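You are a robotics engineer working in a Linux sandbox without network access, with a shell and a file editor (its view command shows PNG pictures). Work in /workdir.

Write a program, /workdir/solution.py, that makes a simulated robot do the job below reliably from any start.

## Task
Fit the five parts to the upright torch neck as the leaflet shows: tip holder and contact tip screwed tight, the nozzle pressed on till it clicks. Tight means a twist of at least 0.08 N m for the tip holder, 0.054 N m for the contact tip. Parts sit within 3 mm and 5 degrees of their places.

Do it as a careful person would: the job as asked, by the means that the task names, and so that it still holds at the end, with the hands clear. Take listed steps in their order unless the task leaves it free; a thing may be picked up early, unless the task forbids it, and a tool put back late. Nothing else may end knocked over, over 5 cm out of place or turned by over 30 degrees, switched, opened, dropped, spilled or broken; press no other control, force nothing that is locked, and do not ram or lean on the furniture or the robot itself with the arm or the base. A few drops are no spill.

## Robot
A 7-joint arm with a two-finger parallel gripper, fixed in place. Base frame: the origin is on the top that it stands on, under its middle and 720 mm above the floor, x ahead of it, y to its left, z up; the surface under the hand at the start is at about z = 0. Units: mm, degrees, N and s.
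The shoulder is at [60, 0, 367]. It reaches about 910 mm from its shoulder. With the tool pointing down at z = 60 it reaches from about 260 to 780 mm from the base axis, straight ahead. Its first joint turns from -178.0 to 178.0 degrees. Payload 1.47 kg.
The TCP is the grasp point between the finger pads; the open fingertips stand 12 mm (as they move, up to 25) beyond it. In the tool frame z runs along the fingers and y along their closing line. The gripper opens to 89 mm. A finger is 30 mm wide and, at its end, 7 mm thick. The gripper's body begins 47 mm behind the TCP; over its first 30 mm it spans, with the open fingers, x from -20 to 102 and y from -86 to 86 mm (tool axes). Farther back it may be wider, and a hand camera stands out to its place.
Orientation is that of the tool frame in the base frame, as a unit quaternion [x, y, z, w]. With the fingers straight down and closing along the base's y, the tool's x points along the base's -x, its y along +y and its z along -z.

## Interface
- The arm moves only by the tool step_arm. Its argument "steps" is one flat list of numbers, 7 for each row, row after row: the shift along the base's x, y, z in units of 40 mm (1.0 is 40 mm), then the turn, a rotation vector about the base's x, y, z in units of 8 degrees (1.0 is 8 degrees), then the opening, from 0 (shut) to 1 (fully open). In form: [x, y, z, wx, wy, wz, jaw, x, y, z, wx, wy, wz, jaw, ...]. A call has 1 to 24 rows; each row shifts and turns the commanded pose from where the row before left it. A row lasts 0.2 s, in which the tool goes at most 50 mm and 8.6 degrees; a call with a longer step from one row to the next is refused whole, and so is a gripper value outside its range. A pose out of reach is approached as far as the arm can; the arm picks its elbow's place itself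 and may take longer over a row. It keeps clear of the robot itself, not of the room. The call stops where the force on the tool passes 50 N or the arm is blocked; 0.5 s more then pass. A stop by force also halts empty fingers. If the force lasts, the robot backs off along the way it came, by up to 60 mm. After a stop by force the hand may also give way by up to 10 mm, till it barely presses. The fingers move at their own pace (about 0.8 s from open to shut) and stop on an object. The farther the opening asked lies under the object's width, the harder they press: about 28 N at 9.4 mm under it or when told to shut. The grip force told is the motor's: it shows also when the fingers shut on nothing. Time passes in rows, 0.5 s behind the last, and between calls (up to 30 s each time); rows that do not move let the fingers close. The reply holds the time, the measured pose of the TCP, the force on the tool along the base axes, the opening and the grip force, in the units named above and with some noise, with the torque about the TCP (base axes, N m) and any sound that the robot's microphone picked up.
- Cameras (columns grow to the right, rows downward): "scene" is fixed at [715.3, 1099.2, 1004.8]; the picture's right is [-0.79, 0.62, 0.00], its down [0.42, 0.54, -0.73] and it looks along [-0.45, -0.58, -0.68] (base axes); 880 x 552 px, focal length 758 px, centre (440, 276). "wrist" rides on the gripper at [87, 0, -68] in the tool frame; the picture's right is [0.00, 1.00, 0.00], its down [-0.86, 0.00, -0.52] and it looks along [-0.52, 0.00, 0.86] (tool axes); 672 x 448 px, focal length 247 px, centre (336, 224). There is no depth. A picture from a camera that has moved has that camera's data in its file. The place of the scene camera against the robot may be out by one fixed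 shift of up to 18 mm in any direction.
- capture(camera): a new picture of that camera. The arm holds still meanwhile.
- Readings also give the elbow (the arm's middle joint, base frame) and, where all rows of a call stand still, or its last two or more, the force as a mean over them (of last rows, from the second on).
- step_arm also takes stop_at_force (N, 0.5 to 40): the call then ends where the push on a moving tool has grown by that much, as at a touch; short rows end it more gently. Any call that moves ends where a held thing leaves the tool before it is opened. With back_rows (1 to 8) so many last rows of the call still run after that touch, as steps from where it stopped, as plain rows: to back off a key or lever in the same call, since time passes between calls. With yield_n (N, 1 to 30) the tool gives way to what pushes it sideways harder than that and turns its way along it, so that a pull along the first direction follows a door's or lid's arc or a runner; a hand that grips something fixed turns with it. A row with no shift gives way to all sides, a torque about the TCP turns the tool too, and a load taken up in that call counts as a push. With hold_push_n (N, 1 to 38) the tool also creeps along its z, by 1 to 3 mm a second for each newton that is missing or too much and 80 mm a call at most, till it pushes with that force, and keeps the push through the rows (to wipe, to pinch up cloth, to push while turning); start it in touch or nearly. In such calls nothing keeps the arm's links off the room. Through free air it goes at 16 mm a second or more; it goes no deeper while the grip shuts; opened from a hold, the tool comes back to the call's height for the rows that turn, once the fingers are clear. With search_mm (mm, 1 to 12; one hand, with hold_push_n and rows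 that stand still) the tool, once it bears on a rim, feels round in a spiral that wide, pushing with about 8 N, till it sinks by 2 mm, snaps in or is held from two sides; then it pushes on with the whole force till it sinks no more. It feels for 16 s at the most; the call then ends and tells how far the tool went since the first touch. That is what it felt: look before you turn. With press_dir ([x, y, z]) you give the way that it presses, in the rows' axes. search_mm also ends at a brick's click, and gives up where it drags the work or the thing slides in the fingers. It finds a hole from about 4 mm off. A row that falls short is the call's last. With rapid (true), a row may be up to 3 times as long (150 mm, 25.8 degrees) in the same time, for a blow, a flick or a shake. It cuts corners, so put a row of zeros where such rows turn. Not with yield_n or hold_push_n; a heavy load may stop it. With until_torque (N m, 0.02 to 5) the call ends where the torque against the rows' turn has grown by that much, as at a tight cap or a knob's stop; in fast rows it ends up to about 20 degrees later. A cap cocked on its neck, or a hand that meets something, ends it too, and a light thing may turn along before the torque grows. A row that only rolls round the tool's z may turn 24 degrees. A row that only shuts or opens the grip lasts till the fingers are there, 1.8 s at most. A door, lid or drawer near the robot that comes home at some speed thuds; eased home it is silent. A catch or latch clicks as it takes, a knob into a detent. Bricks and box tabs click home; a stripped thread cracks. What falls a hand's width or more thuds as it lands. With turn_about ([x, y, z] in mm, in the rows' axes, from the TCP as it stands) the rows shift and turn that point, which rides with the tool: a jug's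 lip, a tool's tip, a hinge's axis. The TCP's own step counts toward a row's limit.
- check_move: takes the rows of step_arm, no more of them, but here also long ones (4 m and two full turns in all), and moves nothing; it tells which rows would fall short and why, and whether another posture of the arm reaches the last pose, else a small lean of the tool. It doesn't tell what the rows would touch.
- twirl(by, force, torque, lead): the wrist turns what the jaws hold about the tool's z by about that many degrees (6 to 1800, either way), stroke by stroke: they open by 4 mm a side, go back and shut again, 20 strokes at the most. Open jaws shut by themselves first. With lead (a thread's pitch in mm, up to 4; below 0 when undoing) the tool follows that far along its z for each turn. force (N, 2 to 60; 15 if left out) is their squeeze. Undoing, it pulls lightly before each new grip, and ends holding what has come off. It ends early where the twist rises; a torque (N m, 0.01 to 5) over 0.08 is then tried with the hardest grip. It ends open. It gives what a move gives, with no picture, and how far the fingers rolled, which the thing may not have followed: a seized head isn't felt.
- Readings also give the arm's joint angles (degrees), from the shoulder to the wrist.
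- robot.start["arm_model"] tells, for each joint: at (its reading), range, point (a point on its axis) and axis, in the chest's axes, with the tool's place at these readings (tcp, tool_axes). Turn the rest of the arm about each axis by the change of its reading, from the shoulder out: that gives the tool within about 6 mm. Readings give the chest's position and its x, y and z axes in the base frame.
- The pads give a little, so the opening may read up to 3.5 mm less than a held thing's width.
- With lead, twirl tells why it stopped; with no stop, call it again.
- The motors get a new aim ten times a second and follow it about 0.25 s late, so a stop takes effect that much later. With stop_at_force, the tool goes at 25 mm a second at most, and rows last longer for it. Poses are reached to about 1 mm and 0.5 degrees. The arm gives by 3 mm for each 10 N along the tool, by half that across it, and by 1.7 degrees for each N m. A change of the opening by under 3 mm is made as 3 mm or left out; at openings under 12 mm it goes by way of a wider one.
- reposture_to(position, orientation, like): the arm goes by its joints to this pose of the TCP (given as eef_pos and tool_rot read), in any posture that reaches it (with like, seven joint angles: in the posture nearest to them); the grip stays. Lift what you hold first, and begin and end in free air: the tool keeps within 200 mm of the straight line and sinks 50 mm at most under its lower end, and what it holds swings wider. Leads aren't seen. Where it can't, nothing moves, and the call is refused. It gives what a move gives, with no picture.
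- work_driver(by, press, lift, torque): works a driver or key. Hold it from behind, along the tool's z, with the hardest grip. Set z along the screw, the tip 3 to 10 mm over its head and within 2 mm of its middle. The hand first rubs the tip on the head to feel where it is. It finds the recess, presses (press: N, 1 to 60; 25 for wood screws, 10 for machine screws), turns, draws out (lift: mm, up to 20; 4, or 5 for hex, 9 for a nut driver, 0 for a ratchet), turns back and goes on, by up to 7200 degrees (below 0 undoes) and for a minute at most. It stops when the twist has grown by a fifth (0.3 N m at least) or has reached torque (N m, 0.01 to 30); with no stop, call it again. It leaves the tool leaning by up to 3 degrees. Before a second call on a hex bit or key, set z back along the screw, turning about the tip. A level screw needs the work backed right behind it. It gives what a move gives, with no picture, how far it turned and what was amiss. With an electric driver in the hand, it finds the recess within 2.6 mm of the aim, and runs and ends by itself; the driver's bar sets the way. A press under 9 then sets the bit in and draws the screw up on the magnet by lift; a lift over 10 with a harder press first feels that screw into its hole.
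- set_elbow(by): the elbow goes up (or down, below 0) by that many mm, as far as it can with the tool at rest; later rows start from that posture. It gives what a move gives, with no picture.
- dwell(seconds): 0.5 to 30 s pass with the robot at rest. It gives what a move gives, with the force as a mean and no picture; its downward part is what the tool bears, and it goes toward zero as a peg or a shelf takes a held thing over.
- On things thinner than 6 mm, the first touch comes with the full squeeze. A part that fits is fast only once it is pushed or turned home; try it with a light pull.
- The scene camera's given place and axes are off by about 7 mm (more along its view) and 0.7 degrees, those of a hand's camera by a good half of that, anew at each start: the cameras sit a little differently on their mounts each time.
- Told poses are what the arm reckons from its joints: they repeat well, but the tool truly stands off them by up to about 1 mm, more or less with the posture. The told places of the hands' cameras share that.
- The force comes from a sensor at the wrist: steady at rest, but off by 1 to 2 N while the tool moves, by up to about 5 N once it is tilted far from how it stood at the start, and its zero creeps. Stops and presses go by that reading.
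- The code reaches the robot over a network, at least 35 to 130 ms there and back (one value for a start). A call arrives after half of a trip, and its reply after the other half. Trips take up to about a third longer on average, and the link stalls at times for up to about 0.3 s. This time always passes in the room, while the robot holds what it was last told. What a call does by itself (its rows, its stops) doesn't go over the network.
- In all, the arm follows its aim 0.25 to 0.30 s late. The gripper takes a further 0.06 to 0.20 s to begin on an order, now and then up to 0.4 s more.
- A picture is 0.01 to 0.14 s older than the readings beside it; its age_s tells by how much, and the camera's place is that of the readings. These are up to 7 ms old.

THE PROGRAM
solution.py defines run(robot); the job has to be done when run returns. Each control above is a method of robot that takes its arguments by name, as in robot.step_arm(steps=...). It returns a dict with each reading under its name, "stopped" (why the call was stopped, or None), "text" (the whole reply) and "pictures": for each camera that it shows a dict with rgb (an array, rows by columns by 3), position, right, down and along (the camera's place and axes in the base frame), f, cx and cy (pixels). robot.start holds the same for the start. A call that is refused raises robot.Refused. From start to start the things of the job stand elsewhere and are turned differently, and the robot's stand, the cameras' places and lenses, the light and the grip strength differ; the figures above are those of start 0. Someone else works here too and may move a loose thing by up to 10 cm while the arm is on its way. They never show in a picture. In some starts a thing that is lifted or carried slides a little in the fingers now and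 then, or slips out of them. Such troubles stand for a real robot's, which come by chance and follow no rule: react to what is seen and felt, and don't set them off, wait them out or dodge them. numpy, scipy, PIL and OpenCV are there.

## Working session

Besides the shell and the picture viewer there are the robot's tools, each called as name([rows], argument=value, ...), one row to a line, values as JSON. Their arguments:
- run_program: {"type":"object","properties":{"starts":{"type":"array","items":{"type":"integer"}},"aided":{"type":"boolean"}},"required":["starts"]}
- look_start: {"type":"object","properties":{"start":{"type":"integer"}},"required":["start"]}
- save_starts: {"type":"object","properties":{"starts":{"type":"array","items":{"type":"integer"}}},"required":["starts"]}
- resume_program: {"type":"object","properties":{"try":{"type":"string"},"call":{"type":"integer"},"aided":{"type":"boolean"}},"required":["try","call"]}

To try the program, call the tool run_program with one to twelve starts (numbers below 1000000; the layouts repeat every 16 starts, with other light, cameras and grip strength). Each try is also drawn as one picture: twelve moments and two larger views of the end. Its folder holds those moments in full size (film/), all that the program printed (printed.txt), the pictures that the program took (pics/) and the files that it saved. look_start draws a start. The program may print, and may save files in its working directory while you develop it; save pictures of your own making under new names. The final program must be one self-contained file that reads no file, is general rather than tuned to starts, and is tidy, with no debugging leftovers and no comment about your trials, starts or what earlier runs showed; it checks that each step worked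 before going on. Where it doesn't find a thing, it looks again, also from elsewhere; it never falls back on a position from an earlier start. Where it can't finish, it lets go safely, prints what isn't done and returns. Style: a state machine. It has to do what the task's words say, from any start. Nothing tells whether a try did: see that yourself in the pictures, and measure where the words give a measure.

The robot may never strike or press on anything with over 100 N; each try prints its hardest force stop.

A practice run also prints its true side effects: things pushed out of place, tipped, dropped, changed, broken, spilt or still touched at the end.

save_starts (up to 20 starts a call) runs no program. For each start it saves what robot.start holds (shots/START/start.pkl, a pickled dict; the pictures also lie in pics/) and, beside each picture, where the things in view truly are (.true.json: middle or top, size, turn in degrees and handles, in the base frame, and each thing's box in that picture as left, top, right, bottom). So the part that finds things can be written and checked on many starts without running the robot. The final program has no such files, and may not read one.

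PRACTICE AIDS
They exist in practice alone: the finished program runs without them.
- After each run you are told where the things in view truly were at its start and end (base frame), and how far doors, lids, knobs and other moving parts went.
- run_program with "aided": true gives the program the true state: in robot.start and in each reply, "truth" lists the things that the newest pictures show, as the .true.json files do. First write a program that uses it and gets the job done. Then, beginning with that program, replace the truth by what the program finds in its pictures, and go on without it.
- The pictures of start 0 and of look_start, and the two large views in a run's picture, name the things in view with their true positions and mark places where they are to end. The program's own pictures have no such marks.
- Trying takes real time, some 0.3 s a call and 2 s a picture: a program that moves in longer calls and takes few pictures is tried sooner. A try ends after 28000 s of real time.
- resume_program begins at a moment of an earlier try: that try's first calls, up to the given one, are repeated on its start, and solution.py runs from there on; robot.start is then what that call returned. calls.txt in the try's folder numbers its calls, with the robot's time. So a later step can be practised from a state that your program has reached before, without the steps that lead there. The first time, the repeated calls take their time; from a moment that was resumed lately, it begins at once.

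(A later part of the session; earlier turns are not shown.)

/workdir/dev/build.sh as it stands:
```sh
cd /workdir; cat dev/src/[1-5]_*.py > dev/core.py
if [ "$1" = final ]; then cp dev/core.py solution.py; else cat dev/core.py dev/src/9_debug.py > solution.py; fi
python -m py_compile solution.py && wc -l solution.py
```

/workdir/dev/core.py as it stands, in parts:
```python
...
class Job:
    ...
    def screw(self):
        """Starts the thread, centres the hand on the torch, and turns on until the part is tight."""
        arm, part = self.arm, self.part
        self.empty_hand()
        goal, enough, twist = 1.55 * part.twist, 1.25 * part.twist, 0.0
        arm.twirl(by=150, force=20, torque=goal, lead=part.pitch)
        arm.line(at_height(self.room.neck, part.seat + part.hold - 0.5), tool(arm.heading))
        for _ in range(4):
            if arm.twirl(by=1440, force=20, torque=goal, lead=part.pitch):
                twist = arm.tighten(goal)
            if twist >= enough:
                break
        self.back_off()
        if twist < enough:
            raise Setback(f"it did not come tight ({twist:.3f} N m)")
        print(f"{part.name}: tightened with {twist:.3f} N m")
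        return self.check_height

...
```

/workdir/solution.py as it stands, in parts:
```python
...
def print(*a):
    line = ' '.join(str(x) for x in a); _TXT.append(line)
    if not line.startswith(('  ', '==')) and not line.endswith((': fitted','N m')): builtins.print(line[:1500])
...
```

run_program(starts=[30000,30017,30034,30051,30068,30085,30102,30119,30136,30153,30170,30187])

```text
start 30000: the program ran to its end; ended at 1062 s after 543 calls; force stops 0; side effects: none; picture: runs/060_start30000/film.png
truly, at the start (base frame, mm): insulating ring middle [119.0, 285.0, 6.0], turned 78.0 degrees; gas diffuser middle [245.0, 523.0, 10.0], turned -129.0 degrees; tip holder middle [49.0, 442.0, 8.0], turned 113.0 degrees; contact tip middle [25.0, 532.0, 6.0], turned 116.0 degrees; gas nozzle middle [72.0, 557.0, 14.0], turned -28.0 degrees; leaflet middle [-219.0, 374.0, 133.0], turned 80.0 degrees
truly, at the end (base frame, mm): insulating ring middle [153.0, 415.0, 91.0], turned 96.0 degrees; contact tip middle [152.0, 415.0, 149.0], turned 46.0 degrees; gas nozzle middle [152.0, 415.0, 133.0], turned 3.0 degrees; leaflet middle [-219.0, 374.0, 133.0], turned 80.0 degrees
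insulating ring: it is no longer where it was
tip holder: it slipped out of the fingers
contact tip: it slipped out of the fingers
gas nozzle: it slipped out of the fingers
gas nozzle: pressed on, and it has clicked
All five parts are fitted.

start 30017: the program ran to its end; ended at 960 s after 474 calls; force stops 0; side effects: none; picture: runs/060_start30017/film.png
truly, at the start (base frame, mm): insulating ring middle [280.0, 227.0, 6.0], turned 76.0 degrees; gas diffuser middle [568.0, 196.0, 10.0], turned -104.0 degrees; tip holder middle [224.0, 77.0, 8.0], turned 23.0 degrees; contact tip middle [312.0, 100.0, 6.0], turned 56.0 degrees; gas nozzle middle [633.0, 248.0, 14.0], turned -33.0 degrees
truly, at the end (base frame, mm): insulating ring middle [436.0, 151.0, 91.0], turned 52.0 degrees; contact tip middle [436.0, 151.0, 149.0], turned -97.0 degrees; gas nozzle middle [437.0, 151.0, 133.0], turned -93.0 degrees; leaflet middle [211.0, 416.0, 133.0], turned 45.0 degrees
gas nozzle: it slipped out of the fingers
gas nozzle: pressed on, and it has clicked
All five parts are fitted.

start 30034: the program ran to its end; ended at 834 s after 400 calls; force stops 0; side effects: none; picture: runs/060_start30034/film.png
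truly, at the start (base frame, mm): insulating ring middle [324.0, 426.0, 6.0], turned 178.0 degrees; gas diffuser middle [560.0, 482.0, 10.0], turned 160.0 degrees; tip holder middle [423.0, 108.0, 8.0], turned 13.0 degrees; contact tip middle [225.0, 354.0, 6.0], turned -88.0 degrees; gas nozzle middle [663.0, 266.0, 14.0], turned -44.0 degrees; leaflet middle [504.0, -54.0, 133.0], turned -176.0 degrees
truly, at the end (base frame, mm): insulating ring middle [435.0, 252.0, 91.0], turned 154.0 degrees; contact tip middle [435.0, 252.0, 149.0], turned -86.0 degrees; gas nozzle middle [435.0, 252.0, 133.0], turned 155.0 degrees; leaflet middle [504.0, -54.0, 133.0], turned -176.0 degrees
gas nozzle: pressed on, and it has clicked
All five parts are fitted.

start 30051: the program ran to its end; ended at 886 s after 446 calls; force stops 0; side effects: none; picture: runs/060_start30051/film.png
truly, at the start (base frame, mm): insulating ring middle [649.0, 402.0, 6.0], turned -54.0 degrees; gas diffuser middle [382.0, 276.0, 10.0], turned 26.0 degrees; tip holder middle [438.0, 20.0, 8.0], turned 71.0 degrees; contact tip middle [367.0, 136.0, 6.0], turned -20.0 degrees; gas nozzle middle [639.0, 159.0, 14.0], turned 162.0 degrees
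truly, at the end (base frame, mm): insulating ring middle [483.0, 203.0, 91.0], turned -62.0 degrees; contact tip middle [483.0, 203.0, 149.0], turned 146.0 degrees; gas nozzle middle [483.0, 203.0, 133.0], turned -48.0 degrees; leaflet middle [680.0, -42.0, 133.0], turned -139.0 degrees
gas nozzle: not found
gas nozzle: pressed on, and it has clicked
All five parts are fitted.

start 30068: the program ran to its end; ended at 943 s after 495 calls; force stops 0; side effects: none; picture: runs/060_start30068/film.png
truly, at the start (base frame, mm): insulating ring middle [526.0, 98.0, 6.0], turned -125.0 degrees; gas diffuser middle [386.0, 174.0, 10.0], turned 36.0 degrees; tip holder middle [406.0, 269.0, 8.0], turned -115.0 degrees; contact tip middle [394.0, 15.0, 6.0], turned -156.0 degrees; gas nozzle middle [636.0, 323.0, 14.0], turned -7.0 degrees; leaflet middle [687.0, -56.0, 133.0], turned -148.0 degrees
truly, at the end (base frame, mm): insulating ring middle [483.0, 203.0, 91.0], turned -110.0 degrees; contact tip middle [483.0, 203.0, 149.0], turned 140.0 degrees; gas nozzle middle [483.0, 203.0, 133.0], turned 161.0 degrees; leaflet middle [687.0, -56.0, 133.0], turned -148.0 degrees
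contact tip: it slipped out of the fingers
contact tip: it slipped out of the fingers
gas nozzle: pressed on, and it has clicked
All five parts are fitted.

start 30085: the program ran to its end; ended at 1393 s after 779 calls; force stops 0; side effects: none; picture: runs/060_start30085/film.png
truly, at the start (base frame, mm): insulating ring middle [521.0, -462.0, 6.0], turned -129.0 degrees; gas diffuser middle [297.0, -309.0, 10.0], turned 176.0 degrees; tip holder middle [459.0, -147.0, 8.0], turned 30.0 degrees; contact tip middle [341.0, -173.0, 6.0], turned -122.0 degrees; gas nozzle middle [437.0, -413.0, 14.0], turned -148.0 degrees; leaflet middle [186.0, -496.0, 133.0], turned 144.0 degrees
truly, at the end (base frame, mm): insulating ring middle [415.0, -270.0, 91.0], turned -112.0 degrees; contact tip middle [415.0, -271.0, 149.0], turned 72.0 degrees; gas nozzle middle [415.0, -271.0, 133.0], turned 128.0 degrees; leaflet middle [186.0, -496.0, 133.0], turned 144.0 degrees
insulating ring: the fingers shut to 0.0 mm, which is not its width
tip holder: it slipped out of the fingers
tip holder: it slipped out of the fingers
tip holder: it slipped out of the fingers
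tip holder: it slipped out of the fingers
tip holder: it slipped out of the fingers
gas nozzle: it slipped out of the fingers
gas nozzle: pressed on, and it has clicked
All five parts are fitted.

start 30102: the program ran to its end; ended at 852 s after 429 calls; force stops 0; side effects: none; picture: runs/060_start30102/film.png
truly, at the start (base frame, mm): insulating ring middle [449.0, -168.0, 6.0], turned -41.0 degrees; gas diffuser middle [362.0, -380.0, 10.0], turned 163.0 degrees; tip holder middle [496.0, -336.0, 8.0], turned 23.0 degrees; contact tip middle [396.0, -331.0, 8.0], turned -91.0 degrees; gas nozzle middle [278.0, -279.0, 14.0], turned -94.0 degrees
truly, at the end (base frame, mm): insulating ring middle [416.0, -271.0, 91.0], turned -54.0 degrees; contact tip middle [415.0, -271.0, 149.0], turned 110.0 degrees; gas nozzle middle [416.0, -271.0, 133.0], turned -157.0 degrees; leaflet middle [182.0, -491.0, 133.0], turned 128.0 degrees
gas nozzle: pressed on, and it has clicked
All five parts are fitted.

start 30119: the program ran to its end; ended at 842 s after 406 calls; force stops 0; side effects: none; picture: runs/060_start30119/film.png
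truly, at the start (base frame, mm): insulating ring middle [206.0, 305.0, 6.0], turned 151.0 degrees; gas diffuser middle [264.0, 287.0, 10.0], turned -88.0 degrees; tip holder middle [294.0, 546.0, 8.0], turned 72.0 degrees; contact tip middle [332.0, 673.0, 6.0], turned -101.0 degrees; gas nozzle middle [311.0, 604.0, 14.0], turned 168.0 degrees
truly, at the end (base frame, mm): insulating ring middle [202.0, 414.0, 91.0], turned 157.0 degrees; contact tip middle [202.0, 415.0, 149.0], turned -52.0 degrees; gas nozzle middle [202.0, 415.0, 133.0], turned -49.0 degrees; leaflet middle [-29.0, 510.0, 133.0], turned 105.0 degrees
gas nozzle: pressed on, and it has clicked
All five parts are fitted.

start 30136: the program ran to its end; ended at 790 s after 400 calls; force stops 0; side effects: none; picture: runs/060_start30136/film.png
truly, at the start (base frame, mm): insulating ring middle [115.0, 392.0, 6.0], turned 114.0 degrees; gas diffuser middle [278.0, 354.0, 10.0], turned -128.0 degrees; tip holder middle [211.0, 317.0, 8.0], turned -161.0 degrees; contact tip middle [162.0, 475.0, 6.0], turned 140.0 degrees; gas nozzle middle [240.0, 730.0, 14.0], turned -139.0 degrees; leaflet middle [-70.0, 542.0, 133.0], turned 103.0 degrees
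truly, at the end (base frame, mm): insulating ring middle [253.0, 465.0, 91.0], turned 160.0 degrees; contact tip middle [252.0, 465.0, 149.0], turned -52.0 degrees; gas nozzle middle [252.0, 465.0, 133.0], turned -51.0 degrees; leaflet middle [-70.0, 542.0, 133.0], turned 103.0 degrees
gas nozzle: pressed on, and it has clicked
All five parts are fitted.

start 30153: the program ran to its end; ended at 997 s after 490 calls; force stops 0; side effects: none; picture: runs/060_start30153/film.png
truly, at the start (base frame, mm): insulating ring middle [375.0, 226.0, 6.0], turned -82.0 degrees; gas diffuser middle [204.0, 331.0, 10.0], turned 113.0 degrees; tip holder middle [314.0, 332.0, 8.0], turned -76.0 degrees; contact tip middle [433.0, 587.0, 6.0], turned -93.0 degrees; gas nozzle middle [332.0, 472.0, 14.0], turned -57.0 degrees; leaflet middle [44.0, 372.0, 133.0], turned 111.0 degrees
truly, at the end (base frame, mm): insulating ring middle [252.0, 415.0, 91.0], turned -53.0 degrees; contact tip middle [252.0, 415.0, 149.0], turned 31.0 degrees; gas nozzle middle [252.0, 415.0, 133.0], turned -69.0 degrees; leaflet middle [44.0, 372.0, 133.0], turned 111.0 degrees
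contact tip: it slipped out of the fingers
gas nozzle: pressed on, and it has clicked
All five parts are fitted.

start 30170: the program ran to its end; ended at 894 s after 463 calls; force stops 0; side effects: none; picture: runs/060_start30170/film.png
truly, at the start (base frame, mm): insulating ring middle [320.0, 103.0, 6.0], turned 60.0 degrees; gas diffuser middle [323.0, 268.0, 10.0], turned 30.0 degrees; tip holder middle [443.0, 288.0, 8.0], turned -149.0 degrees; contact tip middle [539.0, 108.0, 6.0], turned 56.0 degrees; gas nozzle middle [733.0, 169.0, 14.0], turned -19.0 degrees; leaflet middle [518.0, -106.0, 133.0], turned -176.0 degrees
truly, at the end (base frame, mm): insulating ring middle [485.0, 202.0, 91.0], turned 39.0 degrees; contact tip middle [485.0, 202.0, 149.0], turned 146.0 degrees; gas nozzle middle [485.0, 202.0, 134.0], turned 160.0 degrees; leaflet middle [518.0, -106.0, 133.0], turned -176.0 degrees
tip holder: it slipped out of the fingers
gas nozzle: pressed on, and it has clicked
All five parts are fitted.

start 30187: the program ran to its end; ended at 1091 s after 558 calls; force stops 0; side effects: none; picture: runs/060_start30187/film.png
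truly, at the start (base frame, mm): insulating ring middle [222.0, 392.0, 6.0], turned -142.0 degrees; gas diffuser middle [431.0, 263.0, 10.0], turned -161.0 degrees; tip holder middle [469.0, 423.0, 8.0], turned -47.0 degrees; contact tip middle [396.0, 216.0, 6.0], turned -167.0 degrees; gas nozzle middle [415.0, 335.0, 14.0], turned -136.0 degrees; leaflet middle [448.0, 51.0, 133.0], turned -143.0 degrees
truly, at the end (base frame, mm): insulating ring middle [341.0, 345.0, 91.0], turned -154.0 degrees; contact tip middle [341.0, 344.0, 149.0], turned -32.0 degrees; gas nozzle middle [341.0, 345.0, 133.0], turned 158.0 degrees; leaflet middle [448.0, 51.0, 133.0], turned -143.0 degrees
insulating ring: not found
contact tip: it slipped out of the fingers
contact tip: it slipped out of the fingers
contact tip: it has shifted in the fingers
gas nozzle: pressed on, and it has clicked
All five parts are fitted.
```

```bash
cd /workdir/runs; for d in 060_*; do echo -n "$d: "; grep -h "tightened" $d/debug.txt | sed 's/: tightened with//' | tr '\n' ';'; grep -h "END" $d/debug.txt | sed 's/.*cpu/cpu/'; done; echo; grep -n -B12 -A12 "not found" 060_start30051/debug.txt | cut -c1-260; echo ------; grep -n -B14 -A14 "not found" 060_start30187/debug.txt | cut -c1-260
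```

```text
060_start30000: tip holder 0.186 N m;contact tip 0.128 N m;cpu 68 left []
060_start30017: tip holder 0.146 N m;contact tip 0.103 N m;cpu 62 left []
060_start30034: tip holder 0.132 N m;contact tip 0.087 N m;cpu 44 left []
060_start30051: tip holder 0.140 N m;contact tip 0.088 N m;cpu 52 left []
060_start30068: tip holder 0.154 N m;contact tip 0.107 N m;cpu 57 left []
060_start30085: tip holder 0.177 N m;contact tip 0.100 N m;cpu 96 left []
060_start30102: tip holder 0.142 N m;contact tip 0.093 N m;cpu 47 left []
060_start30119: tip holder 0.130 N m;contact tip 0.093 N m;cpu 39 left []
060_start30136: tip holder 0.147 N m;contact tip 0.089 N m;cpu 43 left []
060_start30153: tip holder 0.230 N m;contact tip 0.117 N m;cpu 48 left []
060_start30170: tip holder 0.150 N m;contact tip 0.095 N m;cpu 48 left []
060_start30187: tip holder 0.148 N m;contact tip 0.104 N m;cpu 70 left []

495-   fit_leaflet [681.1  -42.38 490.95] 1.0s
496-   candidates ((0.93 P([639.92 158.24  14.  ] az165.0 el0.0)) (0.43 P([365.92  69.24  14.  ] az30.0 el0.0)) (0.22 P([ 244.92 -214.76   36.  ] az0.0 el90.0)) (0.22 P([ 144.92 -138.76   36.  ] az0.0 el90.0)) (0.21 P([ 350.42 -301.76   36.  ] az0.0 el90.0)) (
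497-== inspect gas nozzle held None truth None
498-   choose Reach([639.92 158.24  80.  ] z[ 0. -0. -1.] o60 q[  15.   45.   -0.   95.   -0.   40. -125.]) 0.1s
499-   [306] repo t638.9 [639.7,158.5,170.1] F[-0.2,-0.4,-0.9] M0.0 w59.6 q[15,35,1,94,-1,50,-124] like[15,35,0,94,0,50,-125]   
500-   [307] repo t640.7 [640.4,158.5,80.1] F[-0.2,-0.5,-0.8] M0.0 w59.6 q[16,45,-1,95,1,40,-125] like[15,45,0,95,0,40,-125]   
501-   [308] step t641.7 [640.3,158.6,80.1] F[-0.2,-0.5,-0.8] M0.01 w59.6 q[16,45,-1,95,1,40,-125]    
502-   [309] picture 54
503-   refine (P([669.62 188.51  14.  ] az-169.4 el0.0) 0.92) 0.0s
504-   refine (P([670.62 188.5   14.  ] az12.5 el0.0) 0.91) 0.0s
505-   identify (0.09 P([670.62 188.5   14.  ] az12.5 el0.0) 0.07) 0.2s
506-== inspect gas nozzle held None truth None
507:gas nozzle: not found
508-== search gas nozzle held None truth None
509-   choose Reach([432.66 198.28 250.  ] z[ 0.  0. -1.] o60 q[  28.   -3.   -0.  134.   -0.   49. -158.]) 0.0s
510-   [310] repo t643.0 [640.8,158.7,121.3] F[-0.1,-0.7,-0.9] M0.0 w59.6 q[16,40,0,95,0,45,-125] like[16,40,-1,95,1,45,-125]   
511-   [311] repo t645.5 [432.7,198.6,289.8] F[0.0,-0.4,-1.0] M0.01 w59.6 q[27,-6,1,130,0,56,-158] like[28,-7,0,131,0,56,-158]   
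512-   [312] repo t646.5 [432.6,198.3,249.4] F[-0.2,-0.3,-0.8] M0.01 w59.6 q[26,-3,2,134,0,49,-158] like[28,-3,0,134,0,49,-158]   
513-   [313] step t647.5 [432.7,198.4,249.7] F[-0.2,-0.4,-1.0] M0.01 w59.6 q[26,-3,2,134,0,49,-158]    
514-   [314] picture 55
515-   choose Reach([477.45 253.   250.  ] z[ 0. -0. -1.] o60 q[ 31.   9.  -0. 120.  -0.  52. -64.]) 0.0s
516-   [315] repo t650.4 [477.9,253.1,249.7] F[-0.3,-0.4,-0.7] M0.0 w59.6 q[29,9,2,120,0,52,-64] like[31,9,0,120,0,52,-64]   
517-   [316] step t651.4 [477.8,253.2,249.8] F[-0.3,-0.5,-0.8] M0.0 w59.6 q[29,9,2,120,0,52,-64]    
518-   [317] picture 56
519-   choose Reach([532.17 208.21 250.  ] z[-0. -0. -1.] o60 q[ 24.  13.  -0. 113.   0.  53.  18.]) 0.0s
------
58-   [37] step t49.8 [345.7,294.3,249.6] F[0.4,0.1,0.1] M-0.01 w60.1 q[46,-5,0,137,0,49,130]    
59-   [38] picture 13
60-   fit_leaflet [449.85  51.59 487.15] 1.5s
61-   candidates ((0.89 P([221.75 391.59   6.  ] az0.0 el90.0)) (0.53 P([437.   356.09  14.  ] az45.0 el0.0)) (0.48 P([396.5  314.09  14.  ] az60.0 el0.0)) (0.39 P([196.5  206.34  14.  ] az150.0 el0.0)) (0.38 P([217.25 186.34  14.  ] az120.0 el0.0)) (0.31 P([2
62-== inspect insulating ring held None truth None
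63-   choose Reach([221.75 391.59  80.  ] z[-0.  0. -1.] o60 q[ 68.  21.   0. 138.   0.  20. 128.]) 0.1s
64-   [39] repo t56.6 [222.2,391.1,170.4] F[0.3,0.3,0.1] M0.01 w60.1 q[65,7,2,138,0,35,128] like[68,7,0,138,0,35,128]   
65-   [40] repo t58.5 [221.2,391.2,79.0] F[0.3,0.4,0.0] M0.0 w60.1 q[68,22,0,138,0,20,128] like[68,21,0,138,0,20,128]   
66-   [41] step t59.5 [221.4,391.5,79.3] F[0.1,0.4,0.0] M0.0 w60.1 q[68,22,0,138,0,20,128]    
67-   [42] picture 14
68-   refine (P([251.19 418.32  14.  ] az125.1 el0.0) 0.91) 0.0s
69-   refine (P([251.19 418.32  14.  ] az-54.9 el0.0) 0.91) 0.0s
70-   identify (0.12 P([251.19 418.32  14.  ] az125.1 el0.0) 1.00) 0.2s
71-== inspect insulating ring held None truth None
72:insulating ring: not found
73-== search insulating ring held None truth None
74-   choose Reach([366.59 301.39 250.  ] z[-0.  0. -1.] o60 q[ 45.  -2.   0. 132.   0.  49. 104.]) 0.0s
75-   [43] repo t61.8 [367.0,300.5,340.1] F[0.3,0.2,-0.2] M0.0 w60.1 q[44,-8,1,124,0,64,104] like[45,-8,0,123,0,64,104]   
76-   [44] repo t63.1 [366.6,301.6,249.7] F[0.4,-0.2,-0.1] M0.0 w60.1 q[43,-2,1,132,0,49,104] like[45,-2,0,132,0,49,104]   
77-   [45] step t64.1 [366.8,301.6,250.0] F[0.4,-0.1,0.0] M0.0 w60.1 q[43,-2,1,132,0,49,104]    
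78-   [46] picture 15
79-   choose Reach([383.96 369.93 250.  ] z[-0. -0. -1.] o60 q[ 49.   9.  -0. 119.   0.  52.  18.]) 0.0s
80-   [47] repo t66.8 [384.3,369.5,249.9] F[0.0,0.4,0.0] M-0.01 w60.1 q[47,9,1,119,0,52,18] like[49,9,0,119,0,52,18]   
81-   [48] step t67.8 [384.1,369.3,249.9] F[0.1,0.1,0.0] M0.0 w60.1 q[47,9,1,119,0,52,18]    
82-   [49] picture 16
83-   choose Reach([315.41 387.3  250.  ] z[ 0. -0. -1.] o60 q[ 57.   4.  -0. 125.  -0.  50. -64.]) 0.0s
84-   [50] repo t70.5 [315.4,387.2,249.8] F[0.7,0.1,0.0] M0.0 w60.1 q[45,4,12,125,-1,50,-63] like[57,4,0,125,0,50,-64]   
85-   [51] step t71.5 [315.6,387.2,249.8] F[0.7,0.0,0.1] M0.0 w60.1 q[45,4,12,125,-1,50,-63]    
86-   [52] picture 17
```

```bash
cd /workdir/runs; grep -n -B32 -A40 "shut to 0.0" 060_start30085/debug.txt | cut -c1-260; cat 060_start30085/printed.txt | tail -30
```

```text
56-   choose Reach([ 408.62 -220.66  250.  ] z[ 0. -0. -1.] o60 q[ -32.   -5.   -0.  136.   -0.   49. -130.]) 0.0s
57-   [36] repo t48.0 [408.1,-220.6,250.3] F[-0.4,0.1,0.0] M0.0 w60.1 q[-39,-5,6,136,1,49,-131] like[-32,-5,0,136,0,49,-130]   
58-   [37] step t49.0 [408.3,-220.6,250.3] F[-0.6,0.3,0.4] M0.0 w60.1 q[-39,-5,6,136,1,49,-131]    
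59-   [38] picture 13
60-   fit_leaflet [ 188.76 -497.24  414.25] 1.6s
61-   candidates ((0.97 P([ 521.87 -460.7     6.  ] az0.0 el90.0)) (0.51 P([ 462.87 -397.2    14.  ] az30.0 el0.0)) (0.47 P([ 413.87 -427.95   14.  ] az30.0 el0.0)) (0.36 P([ 272.12 -127.95   14.  ] az120.0 el0.0)) (0.32 P([ 293.37 -142.45   14.  ] az30.0 el0.
62-== inspect insulating ring held None truth None
63-   choose Reach([ 521.87 -460.7    80.  ] z[-0. -0. -1.] o60 q[ -45.   54.    0.   77.   -0.   49. -125.]) 0.2s
64-   [39] repo t55.9 [521.7,-461.5,79.6] F[-0.3,-0.2,0.0] M0.0 w60.1 q[-45,55,0,77,0,49,-125] like[-45,54,0,77,0,49,-125]   
65-   [40] step t56.8 [521.7,-460.7,80.2] F[-0.2,-0.1,0.1] M0.0 w60.1 q[-45,54,0,78,0,48,-125]    
66-   [41] picture 14
67-   refine (P([ 521.37 -461.3     6.  ] az0.0 el90.0) 0.19) 0.0s
68-   refine (P([ 521.37 -461.3     6.  ] az0.0 el-90.0) 0.19) 0.0s
69-   identify (0.97 P([ 521.37 -461.3     6.  ] az0.0 el90.0) 1.00) 0.1s
70-   choose Reach([ 521.37 -461.3    80.  ] z[-0.  0. -1.] o60 q[-45.  54.  -0.  77.  -0.  49. -45.]) 0.3s
71-   [42] repo t59.8 [521.4,-461.6,80.0] F[-0.5,0.1,-0.1] M0.0 w60.1 q[-45,54,0,77,0,48,-45] like[-45,54,0,77,0,49,-45]   
72-   [43] step t60.7 [521.4,-461.4,80.0] F[-0.3,0.0,-0.1] M0.0 w60.1 q[-45,54,0,77,0,48,-45]    
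73-   [44] picture 15
74-   refine (P([ 521.16 -461.35    6.  ] az0.0 el90.0) 0.24) 0.0s
75-   refine (P([ 521.16 -461.35    6.  ] az0.0 el-90.0) 0.24) 0.0s
76-   identify (0.99 P([ 521.16 -461.35    6.  ] az0.0 el90.0) 1.00) 0.2s
77-== take insulating ring held None truth None
78-   choose Reach([ 521.16 -461.35   27.  ] z[-0.  0. -1.] o46 q[-45.  55.  -0.  77.   0.  48.  -0.]) 0.1s
79-   [45] repo t62.9 [521.3,-461.5,71.6] F[-0.1,0.4,0.3] M0.0 w60.1 q[-44,55,-1,77,1,48,0] like[-45,55,0,77,0,48,0]   
80-   [46] step t63.9 [521.1,-461.7,71.8] F[-0.4,0.0,0.5] M0.0 w60.1 q[-44,55,-1,77,1,48,-1]    
81-   [47] step t65.5 [521.1,-461.7,71.8] F[-0.5,-0.1,0.2] M0.0 w46.0 q[-44,55,-1,77,1,48,-1]    
82-   [48] picture 16
83-   refine (P([ 520.93 -461.55    6.  ] az0.0 el90.0) 0.22) 0.0s
84-   [49] step t66.6 [521.1,-461.7,71.8] F[-0.3,0.2,0.4] M0.0 w46.0 q[-44,55,-1,77,1,48,-1]    
85-   [50] stepG t70.4 [520.9,-461.5,33.3] F[-0.4,0.1,-0.1] M-0.01 w46.0 q[-44,60,-1,75,1,45,-1]    
86-   [51] stepG t72.8 [520.9,-461.1,26.2] F[-0.3,0.3,-0.1] M0.0 w46.0 q[-44,61,-1,75,1,44,-1]    
87-   [52] step t74.5 [520.9,-461.2,26.3] F[-0.7,0.0,0.3] M0.0 w0.0 q[-44,61,-1,75,1,44,-1]    
88:insulating ring: the fingers shut to 0.0 mm, which is not its width
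89-== recover insulating ring held None truth None
90-   [53] step t75.7 [520.9,-461.2,26.3] F[-0.4,0.2,0.2] M0.0 w0.0 q[-44,61,-1,75,1,44,-1]    
91-   [54] step t77.3 [520.8,-461.2,89.4] F[-0.4,-0.1,0.1] M-0.01 w0.0 q[-44,53,-1,78,1,49,-1]    
92-== search insulating ring held None truth None
93-   [55] step t79.1 [520.9,-461.2,89.2] F[-0.5,0.4,0.4] M0.0 w60.5 q[-44,53,-1,78,1,49,-1]    
94-   choose Reach([ 408.62 -220.66  250.  ] z[ 0. -0. -1.] o60 q[ -32.   -5.   -0.  136.   -0.   49. -130.]) 0.0s
95-   [56] repo t82.4 [408.6,-220.3,250.4] F[0.2,0.2,0.2] M0.0 w60.5 q[-33,-5,1,136,0,49,-130] like[-32,-5,0,136,0,49,-130]   
96-   [57] step t83.4 [408.8,-220.5,250.5] F[-0.1,0.2,0.2] M0.0 w60.5 q[-33,-5,1,136,0,49,-130]    
97-   [58] picture 17
98-   choose Reach([ 464.91 -263.46  250.  ] z[-0. -0. -1.] o60 q[-33.   8.   0. 121.  -0.  51. -41.]) 0.0s
99-   [59] repo t86.0 [464.9,-263.7,249.8] F[-0.4,0.1,0.6] M0.0 w60.5 q[-32,8,-1,121,0,51,-41] like[-33,8,0,121,0,51,-41]   
100-   [60] step t87.0 [464.7,-263.5,249.8] F[-0.4,0.2,0.4] M0.0 w60.5 q[-32,8,-1,121,0,51,-41]    
101-   [61] picture 18
102-   choose Reach([ 422.11 -319.74  250.  ] z[-0.  0. -1.] o60 q[-41.   8.   0. 121.   0.  51.  41.]) 0.0s
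103-   [62] repo t89.5 [422.6,-319.9,249.7] F[-0.1,0.0,0.3] M0.0 w60.5 q[-37,8,-5,121,1,51,40] like[-41,8,0,121,0,51,41]   
104-   [63] step t90.5 [422.6,-319.7,249.6] F[-0.1,0.2,0.6] M0.0 w60.5 q[-37,8,-5,121,1,51,40]    
105-   [64] picture 19
106-   choose Reach([ 365.82 -276.95  250.  ] z[ 0.  0. -1.] o60 q[-42.  -5.   0. 136.   0.  49. 130.]) 0.0s
107-   [65] repo t93.1 [366.0,-276.8,249.9] F[-0.3,0.0,0.6] M0.0 w60.5 q[-34,-5,-8,136,-1,49,131] like[-42,-5,0,136,0,49,130]   
108-   [66] step t94.1 [366.1,-276.9,249.9] F[-0.2,-0.2,0.6] M0.0 w60.5 q[-34,-5,-8,136,-1,49,131]    
109-   [67] picture 20
110-   fit_leaflet [ 188.37 -497.05  414.27] 1.3s
111-   candidates ((0.90 P([ 546.62 -387.95    6.  ] az0.0 el90.0)) (0.51 P([ 463.37 -397.45   14.  ] az30.0 el0.0)) (0.46 P([ 413.37 -427.7    14.  ] az30.0 el0.0)) (0.36 P([ 272.12 -128.7    14.  ] az120.0 el0.0)) (0.33 P([ 422.87 -324.2    22.  ] az15.0 el0
112-== inspect insulating ring held None truth None
113-   choose Reach([ 546.62 -387.95   80.  ] z[ 0.  0. -1.] o60 q[-39.  49.  -0.  88.   0.  44. 121.]) 0.2s
114-   [68] repo t99.7 [546.5,-387.7,78.9] F[0.0,0.4,0.5] M0.01 w60.5 q[-38,49,-1,88,1,44,121] like[-39,49,0,88,0,44,121]   
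115-   [69] step t100.7 [546.3,-387.9,79.8] F[-0.4,0.1,0.7] M0.0 w60.5 q[-38,49,-1,88,1,44,121]    
116-   [70] picture 21
117-   refine (P([ 546.21 -388.07    6.  ] az0.0 el90.0) 0.16) 0.0s
118-   refine (P([ 546.21 -388.07    6.  ] az0.0 el-90.0) 0.16) 0.0s
119-   identify (0.93 P([ 546.21 -388.07    6.  ] az0.0 el90.0) 1.00) 0.1s
120-   choose Reach([ 546.21 -388.07   80.  ] z[-0.  0. -1.] o60 q[-39.  48.   0.  88.   0.  43.  41.]) 0.1s
121-   [71] repo t103.4 [546.2,-388.0,80.3] F[-0.6,0.1,0.7] M0.0 w60.5 q[-38,48,0,88,0,44,42] like[-39,48,0,88,0,43,41]   
122-   [72] step t104.3 [546.2,-388.4,80.1] F[-0.2,0.2,0.6] M0.0 w60.5 q[-38,48,0,88,0,44,42]    
123-   [73] picture 22
124-   refine (P([ 546.15 -388.44    6.  ] az0.0 el90.0) 0.27) 0.0s
125-   refine (P([ 546.15 -388.44    6.  ] az0.0 el-90.0) 0.27) 0.0s
126-   identify (0.96 P([ 546.15 -388.44    6.  ] az0.0 el90.0) 1.00) 0.2s
127-== take insulating ring held None truth None
128-   choose Reach([ 546.15 -388.44   27.  ] z[-0.  0. -1.] o46 q[-39.  49.   0.  88.   0.  43.  15.]) 0.1s
insulating ring: the fingers shut to 0.0 mm, which is not its width
tip holder: it slipped out of the fingers
tip holder: it slipped out of the fingers
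tip holder: it slipped out of the fingers
tip holder: it slipped out of the fingers
tip holder: it slipped out of the fingers
gas nozzle: it slipped out of the fingers
gas nozzle: pressed on, and it has clicked
All five parts are fitted.
```

```bash
cd /workdir; rm -rf dev/src_v4; cp -r dev/src dev/src_v4; sh dev/build.sh final; cp solution.py dev/final_v3.py; awk 'length>120' solution.py; python -m pyflakes solution.py 2>&1 | head; python - <<'E'
import ast,re,collections
src=open('solution.py').read()
t=ast.parse(src)
names=set()
for n in ast.walk(t):
    if isinstance(n,(ast.FunctionDef,ast.ClassDef)): names.add(n.name)
    if isinstance(n,ast.Name) and isinstance(n.ctx,ast.Store): names.add(n.id)
    if isinstance(n,ast.Attribute) and isinstance(n.ctx,ast.Store): names.add(n.attr)
    if isinstance(n,ast.arg): names.add(n.arg)
print([n for n in sorted(names) if len(re.findall(r'\b'+re.escape(n)+r'\b',src))<2])
E
grep -n -i -E "open\(|pickle|truth|debug|trial[s]? showed|start [0-9]|import os|time\.sleep|imwrite|\.save" solution.py; grep -n "#" solution.py | grep -v -- "-----" | cut -c1-170
```

```text
1915 solution.py
python3.13: No module named pyflakes
[]
101:    pieces: tuple           # convex stretches of the outline, as (height, radius) pairs
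102:    bore: float = 0.0       # radius of the hole that one can see through
103:    two_way: bool = False   # either end may go down
104:    mirrors: bool = False   # when it stands, its side takes on the bench's colour
105:    grip: tuple = (0, 0)    # the stretch that the pads can hold
106:    hold: float = 0.0       # the TCP over the lower end, when held from above
107:    rim: float = 0.0        # height at which the lower end meets the torch when it is off centre
108:    seat: float = 0.0       # height at which the lower end comes to rest
109:    home: float = 0.0       # height of the lower end when it is fitted
110:    pitch: float = 0.0      # of its thread
111:    twist: float = 0.0      # the least at which it counts as tight
166:BOLT_PLACE, BOLT_RADIUS, BOLT_TOP = (48, 33), 5.5, 12      # one in each corner of the plate
182:UPRIGHT_REACH, FULL_REACH = 720.0, 880.0        # on the bench, with the fingers straight down and laid low
707:    LAYERS = ((1.5, 10.0), (10.0, 16.0), (16.0, 22.0), (22.0, 30.0))   # height tested, and the layer's top
781:        leaflet -= np.clip(z / 8, 1.5, 10)      # a safety margin, least at the foot, where parts come to lie
909:    FREE_STEP, CARRY_STEP = 35.0, 11.0      # mm per row
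910:    WIDTH_PLAY = 1.5                        # by how much the grip's width may change while it holds a part
1077:        self.shunned, self.barred = [], []      # postures that gave trouble, and reaches that are not to be repeated
1201:FINGER_LIFTS = np.array([1, 4, PLATE_TOP + 1.6, BOLT_TOP + 1])      # heights to try for the fingertips
1329:    SPIRAL_WIDTHS = (3.0, 5.0, 7.0)             # for each attempt to feel a part onto the torch
1330:    PRESS_FORCES = (10, 33, 33, 44, 44, 44)     # the most for each push on the nozzle
1539:        self.room.mark(pose.centre, 50, False)      # in the platform's shadow, bare bench cannot be told by its colour
```

run_program(starts=[41004,41021,41038,41055,41072,41089,41106,41123,41140,41157,41174,41191])

```text
start 41004: the program ran to its end; ended at 845 s after 420 calls; force stops 0; side effects: none; picture: runs/061_start41004/film.png
truly, at the start (base frame, mm): insulating ring middle [481.0, -312.0, 6.0], turned -145.0 degrees; gas diffuser middle [702.0, -216.0, 10.0], turned -109.0 degrees; tip holder middle [377.0, 61.0, 8.0], turned 91.0 degrees; contact tip middle [379.0, -141.0, 6.0], turned 160.0 degrees; gas nozzle middle [382.0, -255.0, 14.0], turned 129.0 degrees; leaflet middle [219.0, -391.0, 133.0], turned 130.0 degrees
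truly, at the end (base frame, mm): insulating ring middle [486.0, -200.0, 91.0], turned -103.0 degrees; contact tip middle [486.0, -200.0, 149.0], turned -145.0 degrees; gas nozzle middle [486.0, -200.0, 134.0], turned 94.0 degrees; leaflet middle [219.0, -391.0, 133.0], turned 130.0 degrees
insulating ring: fitted
tip holder: tightened with 0.135 N m
tip holder: fitted
gas diffuser: fitted
contact tip: tightened with 0.109 N m
contact tip: fitted
gas nozzle: pressed on, and it has clicked
gas nozzle: fitted
All five parts are fitted.

start 41021: the program ran to its end; ended at 1647 s after 908 calls; force stops 0; side effects: none; picture: runs/061_start41021/film.png
truly, at the start (base frame, mm): insulating ring middle [520.0, -296.0, 6.0], turned -125.0 degrees; gas diffuser middle [592.0, -340.0, 10.0], turned -79.0 degrees; tip holder middle [339.0, -348.0, 8.0], turned 30.0 degrees; contact tip middle [383.0, -129.0, 6.0], turned 109.0 degrees; gas nozzle middle [658.0, -232.0, 14.0], turned 12.0 degrees
truly, at the end (base frame, mm): insulating ring middle [485.0, -198.0, 91.0], turned -117.0 degrees; contact tip middle [485.0, -198.0, 149.0], turned 91.0 degrees; gas nozzle middle [485.0, -198.0, 133.0], turned 172.0 degrees; leaflet middle [564.0, -519.0, 133.0], turned -178.0 degrees
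insulating ring: fitted
tip holder: not found
tip holder: it slipped out of the fingers
tip holder: it slipped out of the fingers
tip holder: it slipped out of the fingers
tip holder: it slipped out of the fingers
tip holder: it has shifted in the fingers
tip holder: it slipped out of the fingers
tip holder: tightened with 0.198 N m
tip holder: fitted
gas diffuser: fitted
contact tip: it slipped out of the fingers
contact tip: tightened with 0.085 N m
contact tip: fitted
gas nozzle: it has shifted in the fingers
gas nozzle: it slipped out of the fingers
gas nozzle: pressed on, and it has clicked
gas nozzle: fitted
All five parts are fitted.

start 41038: the program ran to its end; ended at 861 s after 426 calls; force stops 0; side effects: none; picture: runs/061_start41038/film.png
truly, at the start (base frame, mm): insulating ring middle [442.0, 135.0, 6.0], turned -155.0 degrees; gas diffuser middle [267.0, 91.0, 10.0], turned -57.0 degrees; tip holder middle [509.0, 407.0, 8.0], turned -26.0 degrees; contact tip middle [623.0, 98.0, 6.0], turned -17.0 degrees; gas nozzle middle [429.0, 322.0, 14.0], turned 26.0 degrees; leaflet middle [244.0, 495.0, 133.0], turned 45.0 degrees
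truly, at the end (base frame, mm): insulating ring middle [437.0, 221.0, 91.0], turned -132.0 degrees; contact tip middle [436.0, 221.0, 149.0], turned -83.0 degrees; gas nozzle middle [436.0, 221.0, 133.0], turned -76.0 degrees; leaflet middle [244.0, 495.0, 133.0], turned 45.0 degrees
insulating ring: not found
insulating ring: fitted
tip holder: tightened with 0.139 N m
tip holder: fitted
gas diffuser: fitted
contact tip: tightened with 0.091 N m
contact tip: fitted
gas nozzle: pressed on, and it has clicked
gas nozzle: fitted
All five parts are fitted.

start 41055: the program ran to its end; ended at 973 s after 509 calls; force stops 0; side effects: none; picture: runs/061_start41055/film.png
truly, at the start (base frame, mm): insulating ring middle [487.0, 132.0, 6.0], turned -110.0 degrees; gas diffuser middle [589.0, 217.0, 10.0], turned 89.0 degrees; tip holder middle [352.0, 401.0, 8.0], turned 35.0 degrees; contact tip middle [422.0, 163.0, 6.0], turned 112.0 degrees; gas nozzle middle [537.0, 217.0, 14.0], turned -86.0 degrees; leaflet middle [386.0, -58.0, 133.0], turned -164.0 degrees
truly, at the end (base frame, mm): insulating ring middle [435.0, 252.0, 91.0], turned -151.0 degrees; contact tip middle [435.0, 252.0, 149.0], turned 122.0 degrees; gas nozzle middle [435.0, 252.0, 133.0], turned 136.0 degrees; leaflet middle [386.0, -58.0, 133.0], turned -164.0 degrees
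insulating ring: not found
insulating ring: fitted
tip holder: it slipped out of the fingers
tip holder: tightened with 0.188 N m
tip holder: fitted
gas diffuser: fitted
contact tip: tightened with 0.091 N m
contact tip: fitted
gas nozzle: it slipped out of the fingers
gas nozzle: pressed on, and it has clicked
gas nozzle: fitted
All five parts are fitted.

start 41072: the program ran to its end; ended at 940 s after 476 calls; force stops 1, the hardest at 62 N; side effects: none; picture: runs/061_start41072/film.png
truly, at the start (base frame, mm): insulating ring middle [119.0, 285.0, 6.0], turned 78.0 degrees; gas diffuser middle [245.0, 523.0, 10.0], turned -129.0 degrees; tip holder middle [49.0, 442.0, 8.0], turned 113.0 degrees; contact tip middle [25.0, 532.0, 6.0], turned 116.0 degrees; gas nozzle middle [72.0, 557.0, 14.0], turned -28.0 degrees; leaflet middle [-219.0, 374.0, 133.0], turned 80.0 degrees
truly, at the end (base frame, mm): insulating ring middle [152.0, 415.0, 91.0], turned 150.0 degrees; contact tip middle [152.0, 415.0, 149.0], turned -36.0 degrees; gas nozzle middle [152.0, 415.0, 133.0], turned -60.0 degrees; leaflet middle [-219.0, 374.0, 133.0], turned 80.0 degrees
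insulating ring: not found
insulating ring: a move was cut short (the force on the tool passed its limit at 62 N (the readings are from after the stop); the commanded pose is now the measured one)
insulating ring: fitted
tip holder: tightened with 0.129 N m
tip holder: fitted
gas diffuser: fitted
contact tip: tightened with 0.120 N m
contact tip: fitted
gas nozzle: pressed on, and it has clicked
gas nozzle: fitted
All five parts are fitted.

start 41089: the program ran to its end; ended at 1024 s after 497 calls; force stops 0; side effects: none; picture: runs/061_start41089/film.png
truly, at the start (base frame, mm): insulating ring middle [280.0, 227.0, 6.0], turned 76.0 degrees; gas diffuser middle [568.0, 196.0, 10.0], turned -104.0 degrees; tip holder middle [224.0, 77.0, 8.0], turned 23.0 degrees; contact tip middle [312.0, 100.0, 6.0], turned 56.0 degrees; gas nozzle middle [633.0, 248.0, 14.0], turned -33.0 degrees
truly, at the end (base frame, mm): insulating ring middle [436.0, 151.0, 91.0], turned 52.0 degrees; contact tip middle [436.0, 151.0, 149.0], turned -98.0 degrees; gas nozzle middle [436.0, 151.0, 133.0], turned -102.0 degrees; leaflet middle [211.0, 416.0, 133.0], turned 45.0 degrees
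insulating ring: fitted
tip holder: it slipped out of the fingers
tip holder: tightened with 0.186 N m
tip holder: fitted
gas diffuser: fitted
contact tip: tightened with 0.100 N m
contact tip: fitted
gas nozzle: pressed on, and it has clicked
gas nozzle: fitted
All five parts are fitted.

start 41106: the program ran to its end; ended at 824 s after 401 calls; force stops 0; side effects: none; picture: runs/061_start41106/film.png
truly, at the start (base frame, mm): insulating ring middle [324.0, 426.0, 6.0], turned 178.0 degrees; gas diffuser middle [560.0, 482.0, 10.0], turned 160.0 degrees; tip holder middle [423.0, 108.0, 8.0], turned 13.0 degrees; contact tip middle [225.0, 354.0, 6.0], turned -88.0 degrees; gas nozzle middle [663.0, 266.0, 14.0], turned -44.0 degrees
truly, at the end (base frame, mm): insulating ring middle [435.0, 252.0, 91.0], turned 154.0 degrees; contact tip middle [435.0, 252.0, 149.0], turned -82.0 degrees; gas nozzle middle [435.0, 252.0, 133.0], turned 155.0 degrees; leaflet middle [504.0, -54.0, 133.0], turned -176.0 degrees
insulating ring: fitted
tip holder: tightened with 0.140 N m
tip holder: fitted
gas diffuser: fitted
contact tip: tightened with 0.102 N m
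contact tip: fitted
gas nozzle: pressed on, and it has clicked
gas nozzle: fitted
All five parts are fitted.

start 41123: the program ran to its end; ended at 1072 s after 575 calls; force stops 0; side effects: none; picture: runs/061_start41123/film.png
truly, at the start (base frame, mm): insulating ring middle [649.0, 402.0, 6.0], turned -54.0 degrees; gas diffuser middle [382.0, 276.0, 10.0], turned 26.0 degrees; tip holder middle [438.0, 20.0, 8.0], turned 71.0 degrees; contact tip middle [367.0, 136.0, 6.0], turned -20.0 degrees; gas nozzle middle [639.0, 159.0, 14.0], turned 162.0 degrees; leaflet middle [680.0, -42.0, 133.0], turned -139.0 degrees
truly, at the end (base frame, mm): insulating ring middle [483.0, 203.0, 91.0], turned -49.0 degrees; contact tip middle [483.0, 203.0, 149.0], turned 146.0 degrees; gas nozzle middle [483.0, 203.0, 133.0], turned 135.0 degrees; leaflet middle [680.0, -42.0, 133.0], turned -139.0 degrees
insulating ring: it slipped out of the fingers
insulating ring: fitted
tip holder: it slipped out of the fingers
tip holder: not found
tip holder: it slipped out of the fingers
tip holder: tightened with 0.173 N m
tip holder: fitted
gas diffuser: fitted
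contact tip: tightened with 0.093 N m
contact tip: fitted
gas nozzle: it slipped out of the fingers
gas nozzle: pressed on, and it has clicked
gas nozzle: fitted
All five parts are fitted.

start 41140: the program ran to its end; ended at 943 s after 494 calls; force stops 0; side effects: none; picture: runs/061_start41140/film.png
truly, at the start (base frame, mm): insulating ring middle [526.0, 98.0, 6.0], turned -125.0 degrees; gas diffuser middle [386.0, 174.0, 10.0], turned 36.0 degrees; tip holder middle [406.0, 269.0, 8.0], turned -115.0 degrees; contact tip middle [394.0, 15.0, 6.0], turned -156.0 degrees; gas nozzle middle [636.0, 323.0, 14.0], turned -7.0 degrees
truly, at the end (base frame, mm): insulating ring middle [483.0, 203.0, 91.0], turned -110.0 degrees; contact tip middle [483.0, 203.0, 149.0], turned -109.0 degrees; gas nozzle middle [483.0, 203.0, 133.0], turned -48.0 degrees; leaflet middle [687.0, -56.0, 133.0], turned -148.0 degrees
insulating ring: fitted
tip holder: it slipped out of the fingers
tip holder: tightened with 0.140 N m
tip holder: fitted
gas diffuser: fitted
contact tip: tightened with 0.113 N m
contact tip: fitted
gas nozzle: it slipped out of the fingers
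gas nozzle: pressed on, and it has clicked
gas nozzle: fitted
All five parts are fitted.

start 41157: the program ran to its end; ended at 831 s after 412 calls; force stops 0; side effects: none; picture: runs/061_start41157/film.png
truly, at the start (base frame, mm): insulating ring middle [521.0, -462.0, 6.0], turned -129.0 degrees; gas diffuser middle [297.0, -309.0, 10.0], turned 176.0 degrees; tip holder middle [459.0, -147.0, 8.0], turned 30.0 degrees; contact tip middle [341.0, -173.0, 6.0], turned -122.0 degrees; gas nozzle middle [437.0, -413.0, 14.0], turned -148.0 degrees
truly, at the end (base frame, mm): insulating ring middle [415.0, -271.0, 91.0], turned -121.0 degrees; contact tip middle [415.0, -271.0, 149.0], turned 83.0 degrees; gas nozzle middle [416.0, -271.0, 133.0], turned -161.0 degrees; leaflet middle [186.0, -496.0, 133.0], turned 144.0 degrees
insulating ring: fitted
tip holder: tightened with 0.172 N m
tip holder: fitted
gas diffuser: fitted
contact tip: tightened with 0.087 N m
contact tip: fitted
gas nozzle: pressed on, and it has clicked
gas nozzle: fitted
All five parts are fitted.

start 41174: the program ran to its end; ended at 962 s after 497 calls; force stops 0; side effects: none; picture: runs/061_start41174/film.png
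truly, at the start (base frame, mm): insulating ring middle [449.0, -168.0, 6.0], turned -41.0 degrees; gas diffuser middle [362.0, -380.0, 10.0], turned 163.0 degrees; tip holder middle [496.0, -336.0, 8.0], turned 23.0 degrees; contact tip middle [396.0, -331.0, 8.0], turned -91.0 degrees; gas nozzle middle [278.0, -279.0, 14.0], turned -94.0 degrees
truly, at the end (base frame, mm): insulating ring middle [415.0, -270.0, 91.0], turned -54.0 degrees; contact tip middle [415.0, -271.0, 149.0], turned 94.0 degrees; gas nozzle middle [416.0, -271.0, 134.0], turned -82.0 degrees; leaflet middle [182.0, -491.0, 133.0], turned 128.0 degrees
insulating ring: fitted
tip holder: tightened with 0.139 N m
tip holder: fitted
gas diffuser: fitted
contact tip: tightened with 0.089 N m
contact tip: fitted
gas nozzle: it slipped out of the fingers
gas nozzle: it slipped out of the fingers
gas nozzle: pressed on, and it has clicked
gas nozzle: fitted
All five parts are fitted.

start 41191: the program ran to its end; ended at 829 s after 408 calls; force stops 0; side effects: none; picture: runs/061_start41191/film.png
truly, at the start (base frame, mm): insulating ring middle [206.0, 305.0, 6.0], turned 151.0 degrees; gas diffuser middle [264.0, 287.0, 10.0], turned -88.0 degrees; tip holder middle [294.0, 545.0, 8.0], turned 72.0 degrees; contact tip middle [332.0, 673.0, 6.0], turned -101.0 degrees; gas nozzle middle [311.0, 604.0, 14.0], turned 168.0 degrees; leaflet middle [-29.0, 510.0, 133.0], turned 105.0 degrees
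truly, at the end (base frame, mm): insulating ring middle [202.0, 415.0, 91.0], turned 158.0 degrees; contact tip middle [202.0, 415.0, 149.0], turned -53.0 degrees; gas nozzle middle [202.0, 415.0, 133.0], turned -48.0 degrees; leaflet middle [-29.0, 510.0, 133.0], turned 105.0 degrees
insulating ring: fitted
tip holder: tightened with 0.170 N m
tip holder: fitted
gas diffuser: fitted
contact tip: tightened with 0.097 N m
contact tip: fitted
gas nozzle: pressed on, and it has clicked
gas nozzle: fitted
All five parts are fitted.
```

```bash
cd /workdir; cmp solution.py dev/final_v3.py && echo same; cd runs/061_start41072; ls; ls pics | head -60; sed -n 36,100p calls.txt | cut -c1-260; cat printed.txt
```

```text
same
calls.txt
film
film.png
pics
printed.txt
solution.py
000_scene.json
000_scene.png
000_wrist.json
000_wrist.png
001_scene.json
001_scene.png
005_wrist.json
005_wrist.png
009_wrist.json
009_wrist.png
012_wrist.json
012_wrist.png
016_wrist.json
016_wrist.png
020_wrist.json
020_wrist.png
023_wrist.json
023_wrist.png
027_wrist.json
027_wrist.png
030_wrist.json
030_wrist.png
034_wrist.json
034_wrist.png
037_wrist.json
037_wrist.png
041_wrist.json
041_wrist.png
044_wrist.json
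044_wrist.png
049_wrist.json
049_wrist.png
054_wrist.json
054_wrist.png
057_wrist.json
057_wrist.png
061_wrist.json
061_wrist.png
064_wrist.json
064_wrist.png
068_wrist.json
068_wrist.png
074_wrist.json
074_wrist.png
085_wrist.json
085_wrist.png
088_wrist.json
088_wrist.png
092_wrist.json
092_wrist.png
095_wrist.json
095_wrist.png
099_wrist.json
099_wrist.png
103_wrist.json
103_wrist.png
107_wrist.json
107_wrist.png
128_wrist.json
128_wrist.png
36 49.2 s reposture_to
37 50.2 s step_arm
38 50.3 s capture
39 56.8 s reposture_to
40 58.0 s reposture_to
41 59.0 s step_arm
42 59.1 s capture
43 60.6 s reposture_to
44 62.8 s reposture_to
45 63.8 s step_arm
46 63.9 s capture
47 66.4 s reposture_to
48 67.4 s step_arm
49 67.6 s capture
50 70.1 s reposture_to
51 71.1 s step_arm
52 71.2 s capture
53 73.9 s reposture_to
54 74.9 s step_arm
55 75.0 s capture
56 80.3 s reposture_to
57 81.4 s step_arm
58 81.5 s capture
59 83.4 s reposture_to
60 87.5 s reposture_to
61 89.2 s reposture_to
62 90.2 s step_arm
63 90.3 s capture
64 92.9 s reposture_to
65 96.9 s reposture_to
66 98.5 s step_arm
67 100.1 s step_arm
68 102.4 s reposture_to
69 103.9 s reposture_to
70 105.0 s step_arm
71 105.0 s capture
72 107.7 s reposture_to
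73 108.7 s step_arm
74 108.8 s capture
75 111.2 s reposture_to
76 112.2 s step_arm
77 112.3 s capture
78 114.9 s reposture_to
79 115.9 s step_arm
80 116.0 s capture
81 122.0 s reposture_to
82 123.0 s step_arm
83 123.1 s capture
84 128.9 s reposture_to
85 129.9 s step_arm
86 130.0 s capture
87 131.5 s reposture_to
88 132.5 s step_arm
89 133.9 s step_arm
90 134.0 s capture
91 135.2 s step_arm
92 139.0 s step_arm
93 141.4 s step_arm
94 143.0 s step_arm
95 144.8 s step_arm
96 147.9 s step_arm
97 150.7 s step_arm
98 153.6 s step_arm
99 155.2 s reposture_to
100 157.9 s step_arm
insulating ring: not found
insulating ring: a move was cut short (the force on the tool passed its limit at 62 N (the readings are from after the stop); the commanded pose is now the measured one)
insulating ring: fitted
tip holder: tightened with 0.129 N m
tip holder: fitted
gas diffuser: fitted
contact tip: tightened with 0.120 N m
contact tip: fitted
gas nozzle: pressed on, and it has clicked
gas nozzle: fitted
All five parts are fitted.
```

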